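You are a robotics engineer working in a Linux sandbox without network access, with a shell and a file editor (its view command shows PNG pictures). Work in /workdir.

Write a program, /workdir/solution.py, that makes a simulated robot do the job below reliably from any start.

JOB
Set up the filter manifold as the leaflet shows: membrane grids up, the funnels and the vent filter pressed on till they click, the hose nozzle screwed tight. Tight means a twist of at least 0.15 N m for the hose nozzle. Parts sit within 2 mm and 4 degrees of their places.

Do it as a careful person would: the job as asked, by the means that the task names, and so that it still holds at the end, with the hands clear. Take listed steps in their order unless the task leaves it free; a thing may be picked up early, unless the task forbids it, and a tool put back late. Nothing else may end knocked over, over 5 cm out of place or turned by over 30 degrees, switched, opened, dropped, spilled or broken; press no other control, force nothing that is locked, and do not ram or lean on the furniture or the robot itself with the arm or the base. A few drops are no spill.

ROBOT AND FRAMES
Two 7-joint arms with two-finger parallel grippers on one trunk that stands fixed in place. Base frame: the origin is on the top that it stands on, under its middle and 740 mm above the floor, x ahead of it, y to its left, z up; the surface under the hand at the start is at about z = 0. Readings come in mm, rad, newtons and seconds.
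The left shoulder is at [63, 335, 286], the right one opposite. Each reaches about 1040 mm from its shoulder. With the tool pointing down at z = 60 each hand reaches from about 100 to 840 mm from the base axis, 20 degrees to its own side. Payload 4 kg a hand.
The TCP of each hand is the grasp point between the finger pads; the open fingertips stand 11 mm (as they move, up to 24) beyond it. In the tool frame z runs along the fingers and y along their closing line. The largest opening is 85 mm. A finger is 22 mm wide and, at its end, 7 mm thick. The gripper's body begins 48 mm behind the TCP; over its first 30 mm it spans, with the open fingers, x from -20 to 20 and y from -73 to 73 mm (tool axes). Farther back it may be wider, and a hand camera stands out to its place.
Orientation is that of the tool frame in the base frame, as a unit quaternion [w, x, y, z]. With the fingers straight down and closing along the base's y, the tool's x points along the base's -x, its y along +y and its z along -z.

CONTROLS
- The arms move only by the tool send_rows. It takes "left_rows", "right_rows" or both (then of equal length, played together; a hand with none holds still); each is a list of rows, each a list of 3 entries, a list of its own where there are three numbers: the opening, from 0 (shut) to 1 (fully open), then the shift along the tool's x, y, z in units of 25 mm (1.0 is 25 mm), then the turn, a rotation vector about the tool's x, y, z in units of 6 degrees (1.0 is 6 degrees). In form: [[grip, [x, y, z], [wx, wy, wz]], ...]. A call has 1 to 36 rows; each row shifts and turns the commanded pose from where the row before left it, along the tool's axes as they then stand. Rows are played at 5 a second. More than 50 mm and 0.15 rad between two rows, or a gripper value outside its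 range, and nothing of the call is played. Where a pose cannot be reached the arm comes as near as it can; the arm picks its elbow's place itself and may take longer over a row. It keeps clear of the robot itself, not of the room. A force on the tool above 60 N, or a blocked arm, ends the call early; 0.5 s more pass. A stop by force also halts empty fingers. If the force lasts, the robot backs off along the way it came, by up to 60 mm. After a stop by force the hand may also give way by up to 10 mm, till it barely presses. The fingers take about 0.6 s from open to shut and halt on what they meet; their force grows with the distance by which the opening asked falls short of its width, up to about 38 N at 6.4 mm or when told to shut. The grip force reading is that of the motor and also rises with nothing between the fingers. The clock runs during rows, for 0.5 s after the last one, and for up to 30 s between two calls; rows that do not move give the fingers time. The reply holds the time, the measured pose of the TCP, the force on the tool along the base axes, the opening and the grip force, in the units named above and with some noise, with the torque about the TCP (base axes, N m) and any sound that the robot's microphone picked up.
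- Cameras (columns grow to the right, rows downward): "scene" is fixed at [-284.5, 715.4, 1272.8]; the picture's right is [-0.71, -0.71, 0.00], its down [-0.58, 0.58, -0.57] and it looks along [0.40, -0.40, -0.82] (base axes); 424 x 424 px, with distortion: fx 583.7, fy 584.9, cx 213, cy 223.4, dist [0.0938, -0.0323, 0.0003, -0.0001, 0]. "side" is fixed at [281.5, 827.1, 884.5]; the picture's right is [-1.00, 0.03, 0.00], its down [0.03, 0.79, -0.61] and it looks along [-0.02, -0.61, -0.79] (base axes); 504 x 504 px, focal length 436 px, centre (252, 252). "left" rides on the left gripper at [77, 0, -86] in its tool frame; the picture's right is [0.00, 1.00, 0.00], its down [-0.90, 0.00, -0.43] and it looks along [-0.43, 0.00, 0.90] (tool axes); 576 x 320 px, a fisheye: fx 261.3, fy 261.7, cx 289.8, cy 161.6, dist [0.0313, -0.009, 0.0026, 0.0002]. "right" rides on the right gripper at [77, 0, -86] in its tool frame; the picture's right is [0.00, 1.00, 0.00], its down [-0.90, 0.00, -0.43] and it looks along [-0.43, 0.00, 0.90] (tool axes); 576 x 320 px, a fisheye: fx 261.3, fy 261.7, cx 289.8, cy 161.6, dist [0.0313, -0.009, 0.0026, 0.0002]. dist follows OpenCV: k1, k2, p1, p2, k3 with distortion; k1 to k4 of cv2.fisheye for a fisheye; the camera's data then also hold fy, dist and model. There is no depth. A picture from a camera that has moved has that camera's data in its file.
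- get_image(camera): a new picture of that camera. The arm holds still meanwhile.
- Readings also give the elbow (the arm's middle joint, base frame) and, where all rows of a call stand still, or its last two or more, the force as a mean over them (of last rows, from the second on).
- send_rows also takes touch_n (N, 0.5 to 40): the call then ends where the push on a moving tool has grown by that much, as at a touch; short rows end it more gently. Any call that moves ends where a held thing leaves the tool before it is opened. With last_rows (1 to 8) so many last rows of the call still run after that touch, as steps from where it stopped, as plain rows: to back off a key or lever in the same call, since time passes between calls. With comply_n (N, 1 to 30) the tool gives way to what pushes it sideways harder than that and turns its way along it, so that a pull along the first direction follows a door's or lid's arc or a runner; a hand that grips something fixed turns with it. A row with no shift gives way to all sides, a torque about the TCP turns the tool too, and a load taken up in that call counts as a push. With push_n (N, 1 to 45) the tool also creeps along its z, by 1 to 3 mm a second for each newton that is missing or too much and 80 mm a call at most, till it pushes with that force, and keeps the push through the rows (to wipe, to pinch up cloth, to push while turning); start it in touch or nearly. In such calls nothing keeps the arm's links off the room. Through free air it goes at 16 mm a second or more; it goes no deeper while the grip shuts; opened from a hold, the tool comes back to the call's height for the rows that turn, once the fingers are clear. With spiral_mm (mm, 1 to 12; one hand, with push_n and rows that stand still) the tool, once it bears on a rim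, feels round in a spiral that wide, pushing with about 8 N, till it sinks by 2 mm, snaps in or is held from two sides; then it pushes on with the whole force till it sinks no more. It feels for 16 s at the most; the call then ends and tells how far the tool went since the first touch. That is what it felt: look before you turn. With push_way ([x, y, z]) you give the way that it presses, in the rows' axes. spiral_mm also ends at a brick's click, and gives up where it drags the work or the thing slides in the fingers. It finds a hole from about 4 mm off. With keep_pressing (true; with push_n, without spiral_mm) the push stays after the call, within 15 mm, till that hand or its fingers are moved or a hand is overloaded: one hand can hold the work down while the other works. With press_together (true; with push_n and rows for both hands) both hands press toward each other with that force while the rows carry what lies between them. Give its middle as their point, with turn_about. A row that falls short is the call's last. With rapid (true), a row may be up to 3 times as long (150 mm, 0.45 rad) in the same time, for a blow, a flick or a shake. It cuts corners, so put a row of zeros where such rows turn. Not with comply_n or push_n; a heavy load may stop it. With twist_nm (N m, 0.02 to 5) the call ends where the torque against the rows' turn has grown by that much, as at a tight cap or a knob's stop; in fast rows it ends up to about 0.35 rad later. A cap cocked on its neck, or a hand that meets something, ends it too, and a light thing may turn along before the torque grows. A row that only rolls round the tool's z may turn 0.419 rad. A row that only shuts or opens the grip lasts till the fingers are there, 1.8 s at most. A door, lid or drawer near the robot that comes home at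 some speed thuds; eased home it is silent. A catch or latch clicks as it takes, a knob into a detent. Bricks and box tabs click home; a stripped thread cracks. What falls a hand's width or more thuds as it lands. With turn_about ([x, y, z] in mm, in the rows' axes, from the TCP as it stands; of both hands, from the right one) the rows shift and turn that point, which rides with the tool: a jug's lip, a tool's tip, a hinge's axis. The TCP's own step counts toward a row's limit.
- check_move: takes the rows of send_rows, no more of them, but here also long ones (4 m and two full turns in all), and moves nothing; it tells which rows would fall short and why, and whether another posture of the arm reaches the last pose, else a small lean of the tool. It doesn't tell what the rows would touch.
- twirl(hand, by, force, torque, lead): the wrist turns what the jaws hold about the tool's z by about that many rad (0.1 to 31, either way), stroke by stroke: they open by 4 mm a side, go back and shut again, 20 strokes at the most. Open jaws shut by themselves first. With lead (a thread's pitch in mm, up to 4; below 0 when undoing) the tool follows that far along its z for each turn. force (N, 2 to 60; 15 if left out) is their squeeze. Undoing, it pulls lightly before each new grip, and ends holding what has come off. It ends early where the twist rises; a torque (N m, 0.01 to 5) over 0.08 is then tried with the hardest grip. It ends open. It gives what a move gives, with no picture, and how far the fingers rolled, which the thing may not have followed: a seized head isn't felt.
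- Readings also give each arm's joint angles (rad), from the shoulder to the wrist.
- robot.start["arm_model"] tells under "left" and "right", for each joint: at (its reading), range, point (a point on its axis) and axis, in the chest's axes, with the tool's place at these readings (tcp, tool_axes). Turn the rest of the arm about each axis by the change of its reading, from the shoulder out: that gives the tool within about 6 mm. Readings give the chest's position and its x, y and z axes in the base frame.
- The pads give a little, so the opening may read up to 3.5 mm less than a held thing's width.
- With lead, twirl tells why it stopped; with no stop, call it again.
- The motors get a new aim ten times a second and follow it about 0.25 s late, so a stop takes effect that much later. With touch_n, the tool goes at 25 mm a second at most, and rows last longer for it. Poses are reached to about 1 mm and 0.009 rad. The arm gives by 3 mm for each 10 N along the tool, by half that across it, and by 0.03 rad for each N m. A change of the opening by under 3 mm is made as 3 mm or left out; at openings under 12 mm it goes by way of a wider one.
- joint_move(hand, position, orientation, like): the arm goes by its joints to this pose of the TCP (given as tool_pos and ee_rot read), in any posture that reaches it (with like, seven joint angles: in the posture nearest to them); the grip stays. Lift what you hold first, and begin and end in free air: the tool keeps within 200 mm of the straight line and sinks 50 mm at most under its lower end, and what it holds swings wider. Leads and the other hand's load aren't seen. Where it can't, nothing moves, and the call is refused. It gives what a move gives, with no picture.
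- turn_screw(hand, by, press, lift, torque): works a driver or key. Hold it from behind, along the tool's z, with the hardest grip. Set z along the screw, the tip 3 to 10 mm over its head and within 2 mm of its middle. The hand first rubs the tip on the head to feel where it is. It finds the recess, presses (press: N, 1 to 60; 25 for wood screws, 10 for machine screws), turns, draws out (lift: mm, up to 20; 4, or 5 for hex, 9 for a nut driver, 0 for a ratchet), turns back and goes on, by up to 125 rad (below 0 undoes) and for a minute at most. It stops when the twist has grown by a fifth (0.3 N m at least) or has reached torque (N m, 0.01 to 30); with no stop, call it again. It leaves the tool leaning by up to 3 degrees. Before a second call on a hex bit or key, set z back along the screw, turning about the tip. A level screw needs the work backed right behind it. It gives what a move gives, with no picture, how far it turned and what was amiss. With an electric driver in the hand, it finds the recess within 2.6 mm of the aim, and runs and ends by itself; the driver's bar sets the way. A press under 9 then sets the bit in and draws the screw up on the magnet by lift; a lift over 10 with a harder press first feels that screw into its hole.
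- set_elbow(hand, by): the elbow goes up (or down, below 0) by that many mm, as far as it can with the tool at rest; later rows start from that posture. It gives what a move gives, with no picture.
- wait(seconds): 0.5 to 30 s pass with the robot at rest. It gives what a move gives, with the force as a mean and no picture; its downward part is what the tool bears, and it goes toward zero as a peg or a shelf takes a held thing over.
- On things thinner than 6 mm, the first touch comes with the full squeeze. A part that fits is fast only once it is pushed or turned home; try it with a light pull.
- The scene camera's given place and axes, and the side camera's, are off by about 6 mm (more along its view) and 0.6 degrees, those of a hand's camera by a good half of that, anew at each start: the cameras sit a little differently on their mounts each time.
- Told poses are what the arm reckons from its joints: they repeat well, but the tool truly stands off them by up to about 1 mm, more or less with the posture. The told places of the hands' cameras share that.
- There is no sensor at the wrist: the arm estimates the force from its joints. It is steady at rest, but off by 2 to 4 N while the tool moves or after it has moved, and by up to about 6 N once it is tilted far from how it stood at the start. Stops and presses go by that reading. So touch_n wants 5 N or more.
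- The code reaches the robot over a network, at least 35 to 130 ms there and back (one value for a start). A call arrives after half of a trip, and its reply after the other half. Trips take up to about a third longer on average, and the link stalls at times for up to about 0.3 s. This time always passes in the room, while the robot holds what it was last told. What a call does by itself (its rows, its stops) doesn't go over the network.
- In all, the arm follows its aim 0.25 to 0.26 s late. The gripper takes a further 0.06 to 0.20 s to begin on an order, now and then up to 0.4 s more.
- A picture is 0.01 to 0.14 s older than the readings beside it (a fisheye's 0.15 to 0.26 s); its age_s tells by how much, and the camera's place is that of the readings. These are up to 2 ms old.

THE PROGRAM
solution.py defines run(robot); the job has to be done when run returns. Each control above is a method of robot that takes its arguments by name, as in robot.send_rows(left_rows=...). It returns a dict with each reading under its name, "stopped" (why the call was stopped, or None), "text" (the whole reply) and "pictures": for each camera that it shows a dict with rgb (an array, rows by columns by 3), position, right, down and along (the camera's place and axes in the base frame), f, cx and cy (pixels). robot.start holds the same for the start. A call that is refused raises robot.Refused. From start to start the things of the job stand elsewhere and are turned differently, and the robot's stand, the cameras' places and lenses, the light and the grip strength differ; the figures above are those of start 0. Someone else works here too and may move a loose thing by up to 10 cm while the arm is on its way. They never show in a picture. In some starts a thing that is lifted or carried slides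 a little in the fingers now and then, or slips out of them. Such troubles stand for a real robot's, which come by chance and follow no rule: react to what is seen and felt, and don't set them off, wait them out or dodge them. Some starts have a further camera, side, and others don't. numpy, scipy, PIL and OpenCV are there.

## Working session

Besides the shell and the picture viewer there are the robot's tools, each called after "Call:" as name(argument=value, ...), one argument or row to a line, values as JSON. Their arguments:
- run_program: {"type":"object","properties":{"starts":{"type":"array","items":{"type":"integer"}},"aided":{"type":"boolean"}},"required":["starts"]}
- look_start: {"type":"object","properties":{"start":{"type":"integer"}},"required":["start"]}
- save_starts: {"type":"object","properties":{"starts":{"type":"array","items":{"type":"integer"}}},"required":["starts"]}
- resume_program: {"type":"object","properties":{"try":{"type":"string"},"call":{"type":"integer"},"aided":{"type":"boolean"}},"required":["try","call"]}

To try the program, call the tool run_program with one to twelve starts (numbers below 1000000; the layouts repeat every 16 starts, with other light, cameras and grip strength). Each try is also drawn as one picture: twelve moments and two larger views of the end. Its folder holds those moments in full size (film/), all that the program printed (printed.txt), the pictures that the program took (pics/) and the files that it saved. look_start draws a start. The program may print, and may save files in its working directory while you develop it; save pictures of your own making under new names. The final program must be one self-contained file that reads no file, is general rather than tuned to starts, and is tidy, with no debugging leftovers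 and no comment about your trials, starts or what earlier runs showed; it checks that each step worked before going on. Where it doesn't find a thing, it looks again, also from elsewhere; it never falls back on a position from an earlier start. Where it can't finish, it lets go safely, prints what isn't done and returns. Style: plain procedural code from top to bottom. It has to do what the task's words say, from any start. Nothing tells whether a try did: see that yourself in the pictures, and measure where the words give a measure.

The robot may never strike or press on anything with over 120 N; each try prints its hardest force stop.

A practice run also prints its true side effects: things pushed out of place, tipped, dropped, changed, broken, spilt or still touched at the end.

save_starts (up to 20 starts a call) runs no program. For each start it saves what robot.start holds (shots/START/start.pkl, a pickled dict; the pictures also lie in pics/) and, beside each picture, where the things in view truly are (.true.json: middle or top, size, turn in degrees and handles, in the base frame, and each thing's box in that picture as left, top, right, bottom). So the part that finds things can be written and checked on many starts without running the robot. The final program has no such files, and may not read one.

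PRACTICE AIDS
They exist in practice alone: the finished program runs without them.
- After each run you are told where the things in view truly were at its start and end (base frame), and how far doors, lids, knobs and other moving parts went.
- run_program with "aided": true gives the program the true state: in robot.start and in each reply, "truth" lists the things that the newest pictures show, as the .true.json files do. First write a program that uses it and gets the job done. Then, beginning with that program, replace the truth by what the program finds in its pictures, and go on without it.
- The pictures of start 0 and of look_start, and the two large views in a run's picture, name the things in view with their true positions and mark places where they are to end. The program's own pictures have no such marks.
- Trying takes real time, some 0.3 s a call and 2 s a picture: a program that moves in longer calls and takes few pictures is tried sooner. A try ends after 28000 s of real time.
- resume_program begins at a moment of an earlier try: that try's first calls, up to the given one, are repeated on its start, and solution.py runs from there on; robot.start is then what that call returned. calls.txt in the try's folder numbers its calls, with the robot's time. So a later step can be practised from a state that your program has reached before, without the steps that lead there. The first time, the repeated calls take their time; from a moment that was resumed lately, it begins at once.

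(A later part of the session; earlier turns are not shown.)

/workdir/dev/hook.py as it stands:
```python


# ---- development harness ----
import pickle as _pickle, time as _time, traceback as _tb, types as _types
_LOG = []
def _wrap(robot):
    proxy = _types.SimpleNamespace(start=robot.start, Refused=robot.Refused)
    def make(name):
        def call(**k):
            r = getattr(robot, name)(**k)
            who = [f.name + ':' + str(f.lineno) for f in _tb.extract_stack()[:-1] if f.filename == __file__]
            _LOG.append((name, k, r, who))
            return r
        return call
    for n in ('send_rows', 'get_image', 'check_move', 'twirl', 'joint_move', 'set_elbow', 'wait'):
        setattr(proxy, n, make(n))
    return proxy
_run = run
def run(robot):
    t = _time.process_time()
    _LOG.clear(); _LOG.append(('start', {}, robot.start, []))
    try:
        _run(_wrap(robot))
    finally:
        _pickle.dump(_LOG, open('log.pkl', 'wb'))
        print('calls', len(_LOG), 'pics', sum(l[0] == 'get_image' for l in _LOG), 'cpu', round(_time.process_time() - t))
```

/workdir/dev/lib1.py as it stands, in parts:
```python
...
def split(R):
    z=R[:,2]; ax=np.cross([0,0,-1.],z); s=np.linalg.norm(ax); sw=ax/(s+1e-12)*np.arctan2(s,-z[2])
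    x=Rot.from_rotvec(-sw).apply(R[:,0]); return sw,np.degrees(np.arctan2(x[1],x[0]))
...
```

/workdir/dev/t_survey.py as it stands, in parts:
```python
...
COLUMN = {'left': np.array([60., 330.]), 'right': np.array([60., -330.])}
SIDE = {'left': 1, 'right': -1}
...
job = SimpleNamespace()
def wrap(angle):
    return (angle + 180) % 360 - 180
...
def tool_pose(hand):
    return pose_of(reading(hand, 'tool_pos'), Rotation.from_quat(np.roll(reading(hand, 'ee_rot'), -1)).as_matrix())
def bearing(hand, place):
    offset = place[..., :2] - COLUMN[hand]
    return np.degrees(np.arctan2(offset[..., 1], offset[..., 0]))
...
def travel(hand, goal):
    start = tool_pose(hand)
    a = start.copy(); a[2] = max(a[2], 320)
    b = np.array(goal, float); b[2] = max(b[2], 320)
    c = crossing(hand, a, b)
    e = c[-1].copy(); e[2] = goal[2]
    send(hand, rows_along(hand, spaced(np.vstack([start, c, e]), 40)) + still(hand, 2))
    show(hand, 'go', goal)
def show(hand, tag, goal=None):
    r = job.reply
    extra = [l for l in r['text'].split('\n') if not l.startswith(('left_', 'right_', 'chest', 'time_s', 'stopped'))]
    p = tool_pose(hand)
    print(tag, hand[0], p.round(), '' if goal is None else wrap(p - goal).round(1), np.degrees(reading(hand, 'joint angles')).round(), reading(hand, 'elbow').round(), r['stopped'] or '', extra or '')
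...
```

View /workdir/v/a.png

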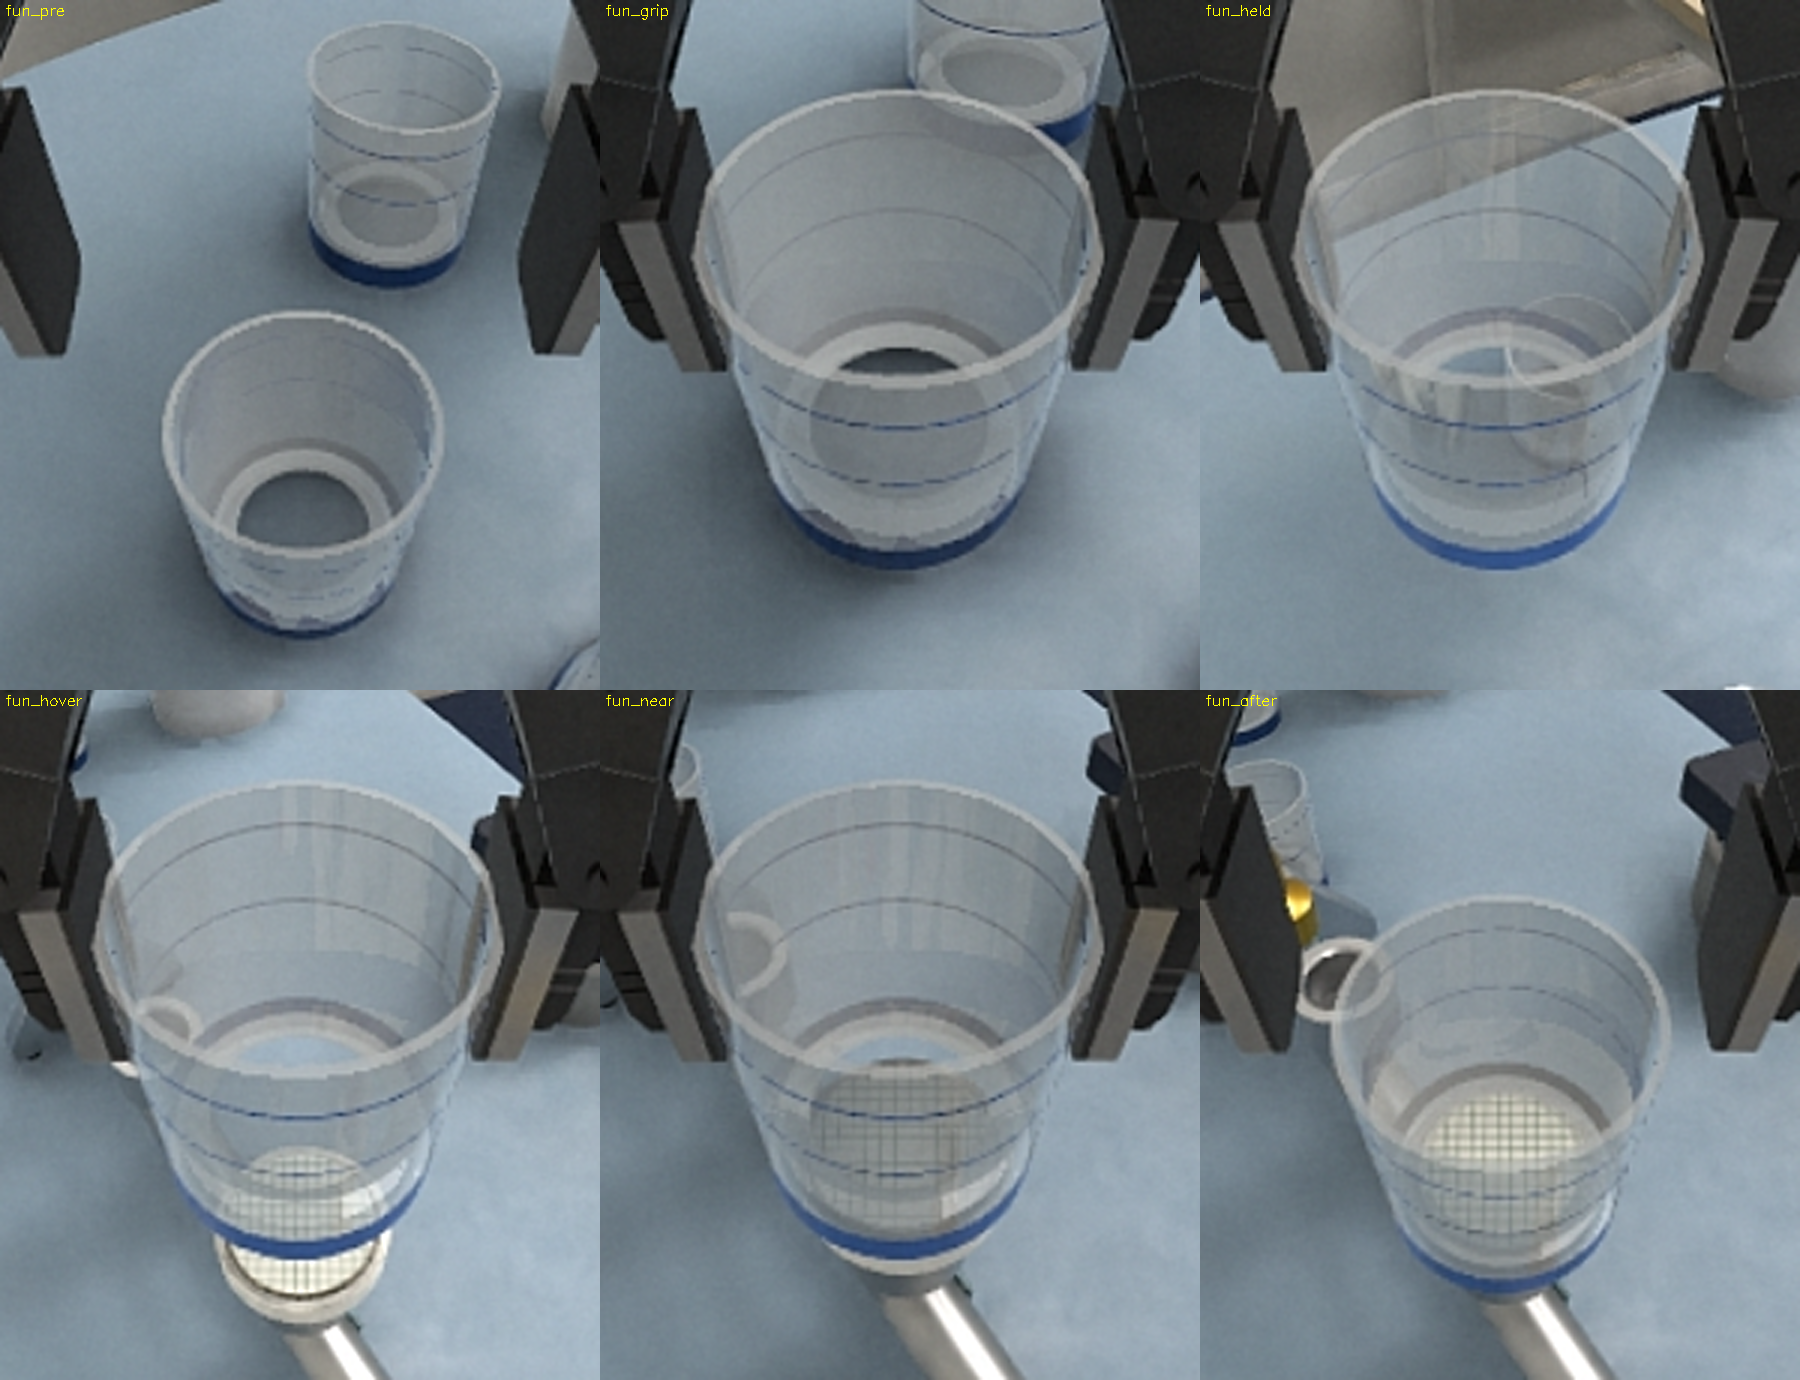

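View /workdir/v/b.png

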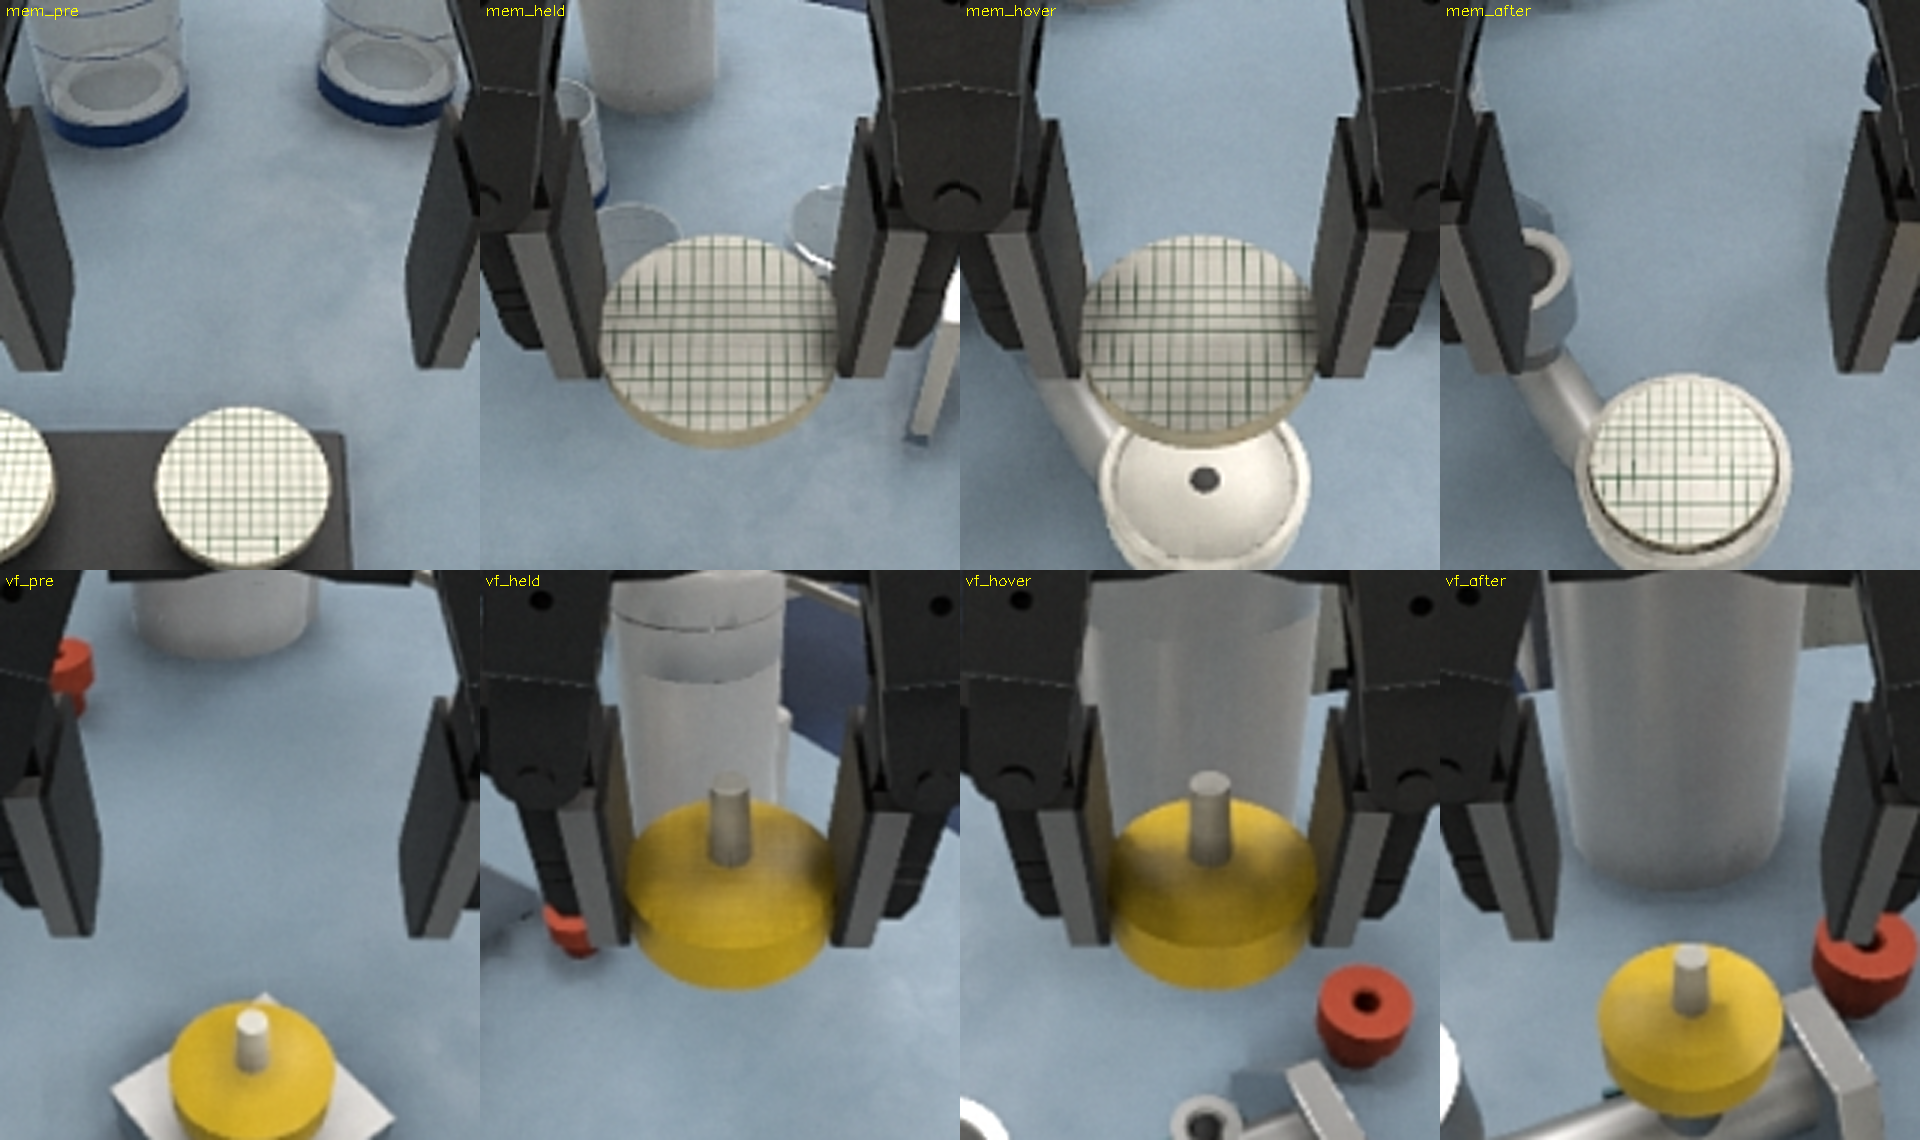

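```bash
cd /workdir/dev; python - <<'E'
s=open('t_survey.py').read()
s=s[:s.index('def run(robot)')].replace("    show(hand, 'go', goal)\n","    if np.abs(wrap(tool_pose(hand)-goal)).max()>3 or job.reply['stopped']: show(hand, 'go', goal)\n")
s+='''
def run(robot):
    job.robot = robot; job.reply = robot.start; job.opening = {'left': 85, 'right': 85}
    T = robot.start['truth']
    def park(hand): travel(hand, [170, SIDE[hand] * 640, 330, SIDE[hand] * 70, 0, 0])
    travel('right', [260, -540, 320, 0, 5, 0])
    for hand, order in (('left', (110, 330, 540)), ('right', (540, 330, 110))):
        for y in order:
            travel(hand, [260 if y > 500 else 290, SIDE[hand] * y, 320, 0, 5, 0]); T = T + robot.get_image(camera=hand)['truth']
    m = [t for t in T if 'manifold' in t['name']][0]
    u = np.array([np.cos(np.radians(m['yaw'])), np.sin(np.radians(m['yaw']))])
    cups = np.array(m['centre'][:2]) + np.outer([-100, 0, 100], u)
    for hand in ('right', 'left'):
        c = cups[np.argmin(abs(np.linalg.norm(cups - COLUMN[hand], axis=1) - 400))]
        for f in (-135, -45, 45, 135):
            travel(hand, [*c, 165, bearing(hand, c) + f, 0, 0]); robot.get_image(camera=hand)
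        seen = set()
        for t in T:
            c = np.array(t['centre'][:2])
            if t['name'].split()[-1] in {'left': ('bung', 'base', 'filter'), 'right': ('nozzle', 'disc', 'funnel')}[hand] and t['name'] not in seen and np.linalg.norm(c - COLUMN[hand]) > 230 and np.linalg.norm(c) > 200:
                seen.add(t['name'])
                travel(hand, [*c, t['foot_top_z'][1] + 70, bearing(hand, c) + (90 if c[0] > 350 else 0) * np.sign(bearing(hand, c)), 0, 0]); robot.get_image(camera=hand)
        park(hand)
'''
open('t_survey2.py','w').write(s)
E
cat t_survey2.py hook.py > ../solution.py
```

```text
(no output)
```

Call:
run_program(
  starts=[16,17,18,19,20,21,22,23],
  aided=true,
)

```text
start 16: the program ran to its end; ended at 102 s after 41 calls; force stops 0; side effects: none; picture: runs/009_start16/film.png
truly, at the start (base frame, mm): steel manifold middle [212.0, 106.0, 51.0], turned -93.0 degrees; rubber bung middle [181.0, 366.0, 15.0], turned -91.0 degrees; rubber bung middle [202.0, 434.0, 15.0], turned -68.0 degrees; rubber bung middle [270.0, 481.0, 15.0], turned -84.0 degrees; filter base middle [402.0, 492.0, 28.0], turned -53.0 degrees; filter base middle [441.0, 440.0, 28.0], turned -53.0 degrees; filter base middle [480.0, 388.0, 28.0], turned -53.0 degrees; membrane disc middle [353.0, -172.0, 25.0], turned -91.0 degrees; membrane disc middle [352.0, -237.0, 25.0], turned -91.0 degrees; membrane disc middle [350.0, -302.0, 25.0], turned -91.0 degrees; filter funnel middle [160.0, -166.0, 34.0], turned -100.0 degrees; filter funnel middle [152.0, -256.0, 34.0], turned -108.0 degrees; filter funnel middle [252.0, -345.0, 34.0], turned -59.0 degrees; vent filter middle [254.0, 607.0, 28.0], turned -58.0 degrees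; hose nozzle middle [352.0, -100.0, 21.0], turned -120.0 degrees; leaflet middle [529.0, 64.0, 133.0], turned -81.0 degrees
truly, at the end (base frame, mm): steel manifold middle [212.0, 106.0, 51.0], turned -93.0 degrees; rubber bung middle [181.0, 366.0, 15.0], turned -91.0 degrees; rubber bung middle [202.0, 434.0, 15.0], turned -68.0 degrees; rubber bung middle [270.0, 481.0, 15.0], turned -84.0 degrees; filter base middle [402.0, 492.0, 28.0], turned -53.0 degrees; filter base middle [441.0, 440.0, 28.0], turned -53.0 degrees; filter base middle [480.0, 388.0, 28.0], turned -53.0 degrees; membrane disc middle [353.0, -172.0, 25.0], turned -91.0 degrees; membrane disc middle [352.0, -237.0, 25.0], turned -91.0 degrees; membrane disc middle [350.0, -302.0, 25.0], turned -91.0 degrees; filter funnel middle [160.0, -166.0, 34.0], turned -100.0 degrees; filter funnel middle [152.0, -256.0, 34.0], turned -108.0 degrees; filter funnel middle [252.0, -345.0, 34.0], turned -59.0 degrees; vent filter middle [254.0, 607.0, 28.0], turned -58.0 degrees; hose nozzle middle [352.0, -100.0, 21.0], turned -120.0 degrees; vent block middle [254.0, 607.0, 9.0], turned -58.0 degrees
calls 42 pics 19 cpu 0

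start 17: the program ran to its end; ended at 103 s after 40 calls; force stops 0; side effects: none; picture: runs/009_start17/film.png
truly, at the start (base frame, mm): steel manifold middle [217.0, -86.0, 51.0], turned -86.0 degrees; rubber bung middle [115.0, 148.0, 15.0], turned -57.0 degrees; rubber bung middle [183.0, 218.0, 15.0], turned -80.0 degrees; rubber bung middle [124.0, 226.0, 15.0], turned -93.0 degrees; filter base middle [307.0, 355.0, 28.0], turned -81.0 degrees; filter base middle [317.0, 291.0, 28.0], turned -81.0 degrees; filter base middle [327.0, 227.0, 28.0], turned -81.0 degrees; membrane disc middle [353.0, -373.0, 25.0], turned -105.0 degrees; membrane disc middle [337.0, -436.0, 25.0], turned -105.0 degrees; membrane disc middle [320.0, -498.0, 25.0], turned -105.0 degrees; filter funnel middle [203.0, -366.0, 34.0], turned -76.0 degrees; filter funnel middle [204.0, -451.0, 34.0], turned -91.0 degrees; filter funnel middle [226.0, -558.0, 34.0], turned -76.0 degrees; vent filter middle [225.0, 351.0, 28.0], turned -90.0 degrees; hose nozzle middle [331.0, -251.0, 21.0], turned -63.0 degrees; leaflet middle [576.0, -45.0, 133.0], turned -80.0 degrees
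truly, at the end (base frame, mm): steel manifold middle [217.0, -86.0, 51.0], turned -86.0 degrees; rubber bung middle [115.0, 148.0, 15.0], turned -57.0 degrees; rubber bung middle [183.0, 218.0, 15.0], turned -80.0 degrees; rubber bung middle [124.0, 226.0, 15.0], turned -93.0 degrees; filter base middle [307.0, 355.0, 28.0], turned -81.0 degrees; filter base middle [317.0, 291.0, 28.0], turned -81.0 degrees; filter base middle [327.0, 227.0, 28.0], turned -81.0 degrees; membrane disc middle [353.0, -373.0, 25.0], turned -105.0 degrees; membrane disc middle [337.0, -436.0, 25.0], turned -105.0 degrees; membrane disc middle [320.0, -498.0, 25.0], turned -105.0 degrees; filter funnel middle [203.0, -366.0, 34.0], turned -76.0 degrees; filter funnel middle [204.0, -451.0, 34.0], turned -91.0 degrees; filter funnel middle [226.0, -558.0, 34.0], turned -76.0 degrees; vent filter middle [225.0, 351.0, 28.0], turned -90.0 degrees; hose nozzle middle [331.0, -251.0, 21.0], turned -63.0 degrees; membrane rest middle [337.0, -436.0, 11.0], turned -105.0 degrees
calls 41 pics 18 cpu 0

start 18: the program ran to its end; ended at 103 s after 41 calls; force stops 0; side effects: none; picture: runs/009_start18/film.png
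truly, at the start (base frame, mm): steel manifold middle [250.0, 106.0, 51.0], turned -89.0 degrees; rubber bung middle [111.0, 261.0, 15.0], turned -89.0 degrees; rubber bung middle [145.0, 436.0, 15.0], turned -121.0 degrees; rubber bung middle [301.0, 411.0, 15.0], turned -121.0 degrees; filter base middle [371.0, 516.0, 28.0], turned -75.0 degrees; filter base middle [388.0, 454.0, 28.0], turned -75.0 degrees; filter base middle [405.0, 391.0, 28.0], turned -75.0 degrees; membrane disc middle [398.0, -186.0, 25.0], turned -79.0 degrees; membrane disc middle [410.0, -250.0, 25.0], turned -79.0 degrees; membrane disc middle [423.0, -314.0, 25.0], turned -79.0 degrees; filter funnel middle [146.0, -62.0, 34.0], turned -77.0 degrees; filter funnel middle [115.0, -149.0, 34.0], turned -71.0 degrees; filter funnel middle [213.0, -229.0, 34.0], turned -59.0 degrees; vent filter middle [266.0, 566.0, 28.0], turned -66.0 degrees; hose nozzle middle [397.0, -83.0, 21.0], turned -106.0 degrees; drying block middle [388.0, 454.0, 13.0], turned -75.0 degrees
truly, at the end (base frame, mm): steel manifold middle [250.0, 106.0, 51.0], turned -89.0 degrees; rubber bung middle [111.0, 261.0, 15.0], turned -89.0 degrees; rubber bung middle [145.0, 436.0, 15.0], turned -121.0 degrees; rubber bung middle [301.0, 411.0, 15.0], turned -121.0 degrees; filter base middle [371.0, 516.0, 28.0], turned -75.0 degrees; filter base middle [388.0, 454.0, 28.0], turned -75.0 degrees; filter base middle [405.0, 391.0, 28.0], turned -75.0 degrees; membrane disc middle [398.0, -186.0, 25.0], turned -79.0 degrees; membrane disc middle [410.0, -250.0, 25.0], turned -79.0 degrees; membrane disc middle [423.0, -314.0, 25.0], turned -79.0 degrees; filter funnel middle [146.0, -62.0, 34.0], turned -77.0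 degrees; filter funnel middle [115.0, -149.0, 34.0], turned -71.0 degrees; filter funnel middle [213.0, -229.0, 34.0], turned -59.0 degrees; vent filter middle [266.0, 566.0, 28.0], turned -66.0 degrees; hose nozzle middle [397.0, -83.0, 21.0], turned -106.0 degrees; vent block middle [266.0, 566.0, 9.0], turned -66.0 degrees
go l [255.   6. 167. 166.  -0.  -0.] [ 3.1 -0.3  2.1  0.4 -0.1 -0. ] [ 64.  19.   6. 112.  -3.  49. 138.] [127. 207. 683.]  ["left joints allow a turn about the tool's z of: [1.92, -5.411]"]
calls 42 pics 19 cpu 0

start 19: the program ran to its end; ended at 107 s after 40 calls; force stops 0; side effects: none; picture: runs/009_start19/film.png
truly, at the start (base frame, mm): steel manifold middle [223.0, -89.0, 51.0], turned -93.0 degrees; rubber bung middle [238.0, 173.0, 15.0], turned -90.0 degrees; rubber bung middle [117.0, 194.0, 15.0], turned -121.0 degrees; rubber bung middle [246.0, 337.0, 15.0], turned -73.0 degrees; filter base middle [344.0, 285.0, 28.0], turned -75.0 degrees; filter base middle [361.0, 223.0, 28.0], turned -75.0 degrees; filter base middle [378.0, 160.0, 28.0], turned -75.0 degrees; membrane disc middle [355.0, -399.0, 25.0], turned -94.0 degrees; membrane disc middle [350.0, -463.0, 25.0], turned -94.0 degrees; membrane disc middle [345.0, -528.0, 25.0], turned -94.0 degrees; filter funnel middle [236.0, -371.0, 34.0], turned -97.0 degrees; filter funnel middle [155.0, -437.0, 34.0], turned -88.0 degrees; filter funnel middle [172.0, -521.0, 34.0], turned -116.0 degrees; vent filter middle [164.0, 271.0, 28.0], turned -119.0 degrees; hose nozzle middle [336.0, -325.0, 21.0], turned -71.0 degrees; leaflet middle [546.0, -202.0, 133.0], turned -80.0 degrees
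truly, at the end (base frame, mm): steel manifold middle [223.0, -89.0, 51.0], turned -93.0 degrees; rubber bung middle [238.0, 173.0, 15.0], turned -90.0 degrees; rubber bung middle [117.0, 194.0, 15.0], turned -121.0 degrees; rubber bung middle [246.0, 337.0, 15.0], turned -73.0 degrees; filter base middle [344.0, 285.0, 28.0], turned -75.0 degrees; filter base middle [361.0, 223.0, 28.0], turned -75.0 degrees; filter base middle [378.0, 160.0, 28.0], turned -75.0 degrees; membrane disc middle [355.0, -399.0, 25.0], turned -94.0 degrees; membrane disc middle [350.0, -463.0, 25.0], turned -94.0 degrees; membrane disc middle [345.0, -528.0, 25.0], turned -94.0 degrees; filter funnel middle [236.0, -371.0, 34.0], turned -97.0 degrees; filter funnel middle [155.0, -437.0, 34.0], turned -88.0 degrees; filter funnel middle [172.0, -521.0, 34.0], turned -116.0 degrees; vent filter middle [164.0, 271.0, 28.0], turned -119.0 degrees; hose nozzle middle [336.0, -325.0, 21.0], turned -71.0 degrees; membrane rest middle [350.0, -463.0, 11.0], turned -94.0 degrees
calls 41 pics 18 cpu 0

start 20: the program ran to its end; ended at 98 s after 40 calls; force stops 0; side effects: none; picture: runs/009_start20/film.png
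truly, at the start (base frame, mm): steel manifold middle [205.0, 11.0, 51.0], turned -102.0 degrees; rubber bung middle [157.0, 303.0, 15.0], turned -86.0 degrees; rubber bung middle [261.0, 332.0, 15.0], turned -102.0 degrees; rubber bung middle [258.0, 428.0, 15.0], turned -92.0 degrees; filter base middle [355.0, 398.0, 28.0], turned -97.0 degrees; filter base middle [347.0, 334.0, 28.0], turned -97.0 degrees; filter base middle [340.0, 269.0, 28.0], turned -97.0 degrees; membrane disc middle [349.0, -281.0, 25.0], turned -98.0 degrees; membrane disc middle [340.0, -346.0, 25.0], turned -98.0 degrees; membrane disc middle [331.0, -410.0, 25.0], turned -98.0 degrees; filter funnel middle [162.0, -280.0, 34.0], turned -87.0 degrees; filter funnel middle [256.0, -342.0, 34.0], turned -89.0 degrees; filter funnel middle [236.0, -419.0, 34.0], turned -88.0 degrees; vent filter middle [258.0, 506.0, 28.0], turned -63.0 degrees; hose nozzle middle [346.0, -180.0, 21.0], turned -77.0 degrees; leaflet middle [530.0, -27.0, 133.0], turned -101.0 degrees
truly, at the end (base frame, mm): steel manifold middle [205.0, 11.0, 51.0], turned -102.0 degrees; rubber bung middle [157.0, 303.0, 15.0], turned -86.0 degrees; rubber bung middle [261.0, 332.0, 15.0], turned -102.0 degrees; rubber bung middle [258.0, 428.0, 15.0], turned -92.0 degrees; filter base middle [355.0, 398.0, 28.0], turned -97.0 degrees; filter base middle [347.0, 334.0, 28.0], turned -97.0 degrees; filter base middle [340.0, 269.0, 28.0], turned -97.0 degrees; membrane disc middle [349.0, -281.0, 25.0], turned -98.0 degrees; membrane disc middle [340.0, -346.0, 25.0], turned -98.0 degrees; membrane disc middle [331.0, -410.0, 25.0], turned -98.0 degrees; filter funnel middle [162.0, -280.0, 34.0], turned -87.0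 degrees; filter funnel middle [256.0, -342.0, 34.0], turned -89.0 degrees; filter funnel middle [236.0, -419.0, 34.0], turned -88.0 degrees; vent filter middle [258.0, 506.0, 28.0], turned -63.0 degrees; hose nozzle middle [346.0, -180.0, 21.0], turned -77.0 degrees; vent block middle [258.0, 506.0, 9.0], turned -63.0 degrees
calls 41 pics 18 cpu 0

start 21: the program ran to its end; ended at 103 s after 41 calls; force stops 0; side effects: none; picture: runs/009_start21/film.png
truly, at the start (base frame, mm): steel manifold middle [198.0, 162.0, 51.0], turned -94.0 degrees; rubber bung middle [181.0, 414.0, 15.0], turned -101.0 degrees; rubber bung middle [77.0, 493.0, 15.0], turned -75.0 degrees; rubber bung middle [178.0, 528.0, 15.0], turned -54.0 degrees; filter base middle [346.0, 591.0, 28.0], turned -118.0 degrees; filter base middle [316.0, 534.0, 28.0], turned -118.0 degrees; filter base middle [285.0, 476.0, 28.0], turned -118.0 degrees; membrane disc middle [304.0, -122.0, 25.0], turned -86.0 degrees; membrane disc middle [309.0, -187.0, 25.0], turned -86.0 degrees; membrane disc middle [314.0, -252.0, 25.0], turned -86.0 degrees; filter funnel middle [85.0, -105.0, 34.0], turned -71.0 degrees; filter funnel middle [216.0, -172.0, 34.0], turned -106.0 degrees; filter funnel middle [71.0, -222.0, 34.0], turned -70.0 degrees; vent filter middle [102.0, 583.0, 28.0], turned -98.0 degrees; hose nozzle middle [307.0, -38.0, 21.0], turned -60.0 degrees; leaflet middle [508.0, 148.0, 133.0], turned -91.0 degrees
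truly, at the end (base frame, mm): steel manifold middle [198.0, 162.0, 51.0], turned -94.0 degrees; rubber bung middle [181.0, 414.0, 15.0], turned -101.0 degrees; rubber bung middle [77.0, 493.0, 15.0], turned -75.0 degrees; rubber bung middle [178.0, 528.0, 15.0], turned -54.0 degrees; filter base middle [346.0, 591.0, 28.0], turned -118.0 degrees; filter base middle [316.0, 534.0, 28.0], turned -118.0 degrees; filter base middle [285.0, 476.0, 28.0], turned -118.0 degrees; membrane disc middle [304.0, -122.0, 25.0], turned -86.0 degrees; membrane disc middle [309.0, -187.0, 25.0], turned -86.0 degrees; membrane disc middle [314.0, -252.0, 25.0], turned -86.0 degrees; filter funnel middle [85.0, -105.0, 34.0], turned -71.0 degrees; filter funnel middle [216.0, -172.0, 34.0], turned -106.0 degrees; filter funnel middle [71.0, -222.0, 34.0], turned -70.0 degrees; vent filter middle [102.0, 583.0, 28.0], turned -98.0 degrees; hose nozzle middle [307.0, -38.0, 21.0], turned -60.0 degrees; vent block middle [102.0, 583.0, 9.0], turned -98.0 degrees
calls 42 pics 19 cpu 0

start 22: the program ran to its end; ended at 109 s after 44 calls; force stops 0; side effects: none; picture: runs/009_start22/film.png
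truly, at the start (base frame, mm): steel manifold middle [207.0, 102.0, 51.0], turned -98.0 degrees; rubber bung middle [213.0, 360.0, 15.0], turned -86.0 degrees; rubber bung middle [151.0, 396.0, 15.0], turned -93.0 degrees; rubber bung middle [216.0, 540.0, 15.0], turned -93.0 degrees; filter base middle [341.0, 529.0, 28.0], turned -73.0 degrees; filter base middle [360.0, 467.0, 28.0], turned -73.0 degrees; filter base middle [380.0, 405.0, 28.0], turned -73.0 degrees; membrane disc middle [329.0, -202.0, 25.0], turned -97.0 degrees; membrane disc middle [321.0, -266.0, 25.0], turned -97.0 degrees; membrane disc middle [313.0, -331.0, 25.0], turned -97.0 degrees; filter funnel middle [221.0, -157.0, 34.0], turned -93.0 degrees; filter funnel middle [122.0, -194.0, 34.0], turned -60.0 degrees; filter funnel middle [199.0, -329.0, 34.0], turned -65.0 degrees; vent filter middle [156.0, 560.0, 28.0], turned -93.0 degrees; hose nozzle middle [346.0, -135.0, 21.0], turned -94.0 degrees; leaflet middle [540.0, -1.0, 133.0], turned -90.0 degrees
truly, at the end (base frame, mm): steel manifold middle [207.0, 102.0, 51.0], turned -98.0 degrees; rubber bung middle [213.0, 360.0, 15.0], turned -86.0 degrees; rubber bung middle [151.0, 396.0, 15.0], turned -93.0 degrees; rubber bung middle [216.0, 540.0, 15.0], turned -93.0 degrees; filter base middle [341.0, 529.0, 28.0], turned -73.0 degrees; filter base middle [360.0, 467.0, 28.0], turned -73.0 degrees; filter base middle [380.0, 405.0, 28.0], turned -73.0 degrees; membrane disc middle [329.0, -202.0, 25.0], turned -97.0 degrees; membrane disc middle [321.0, -266.0, 25.0], turned -97.0 degrees; membrane disc middle [313.0, -331.0, 25.0], turned -97.0 degrees; filter funnel middle [221.0, -157.0, 34.0], turned -93.0 degrees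; filter funnel middle [122.0, -194.0, 34.0], turned -60.0 degrees; filter funnel middle [199.0, -329.0, 34.0], turned -65.0 degrees; vent filter middle [156.0, 560.0, 28.0], turned -93.0 degrees; hose nozzle middle [346.0, -135.0, 21.0], turned -94.0 degrees; vent block middle [156.0, 560.0, 9.0], turned -93.0 degrees
go l [197.   2. 165. 158.  -0.   0.] [ 3.6 -0.5  0.3  0.4 -0.1  0.1] [ 68.  17.   1. 116.  -1.  47. 136.] [110. 218. 688.]  ["left joints allow a turn about the tool's z of: [2.094, -6.109]"]
calls 45 pics 20 cpu 0

start 23: the program ran to its end; ended at 105 s after 43 calls; force stops 0; side effects: none; picture: runs/009_start23/film.png
truly, at the start (base frame, mm): steel manifold middle [217.0, 214.0, 51.0], turned -96.0 degrees; rubber bung middle [291.0, 514.0, 15.0], turned -85.0 degrees; rubber bung middle [112.0, 461.0, 15.0], turned -88.0 degrees; rubber bung middle [335.0, 604.0, 15.0], turned -73.0 degrees; filter base middle [358.0, 504.0, 28.0], turned -90.0 degrees; filter base middle [358.0, 439.0, 28.0], turned -90.0 degrees; filter base middle [359.0, 374.0, 28.0], turned -90.0 degrees; membrane disc middle [337.0, -90.0, 25.0], turned -87.0 degrees; membrane disc middle [341.0, -155.0, 25.0], turned -87.0 degrees; membrane disc middle [345.0, -220.0, 25.0], turned -87.0 degrees; filter funnel middle [127.0, -82.0, 34.0], turned -56.0 degrees; filter funnel middle [227.0, -158.0, 34.0], turned -85.0 degrees; filter funnel middle [127.0, -189.0, 34.0], turned -111.0 degrees; vent filter middle [253.0, 690.0, 28.0], turned -96.0 degrees; hose nozzle middle [330.0, -20.0, 21.0], turned -91.0 degrees; drying block middle [358.0, 439.0, 13.0], turned -90.0 degrees
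truly, at the end (base frame, mm): steel manifold middle [217.0, 214.0, 51.0], turned -96.0 degrees; rubber bung middle [214.0, 510.0, 17.0], turned -84.0 degrees; rubber bung middle [112.0, 461.0, 15.0], turned -88.0 degrees; rubber bung middle [335.0, 604.0, 15.0], turned -73.0 degrees; filter base middle [358.0, 504.0, 28.0], turned -90.0 degrees; filter base middle [358.0, 439.0, 28.0], turned -90.0 degrees; filter base middle [359.0, 374.0, 28.0], turned -90.0 degrees; membrane disc middle [337.0, -90.0, 25.0], turned -87.0 degrees; membrane disc middle [341.0, -155.0, 25.0], turned -87.0 degrees; membrane disc middle [345.0, -220.0, 25.0], turned -87.0 degrees; filter funnel middle [127.0, -82.0, 34.0], turned -56.0 degrees; filter funnel middle [227.0, -158.0, 34.0], turned -85.0 degrees; filter funnel middle [127.0, -189.0, 34.0], turned -111.0 degrees; vent filter middle [253.0, 690.0, 28.0], turned -96.0 degrees; hose nozzle middle [330.0, -20.0, 21.0], turned -91.0 degrees; vent block middle [253.0, 690.0, 9.0], turned -96.0 degrees
calls 44 pics 20 cpu 0
```

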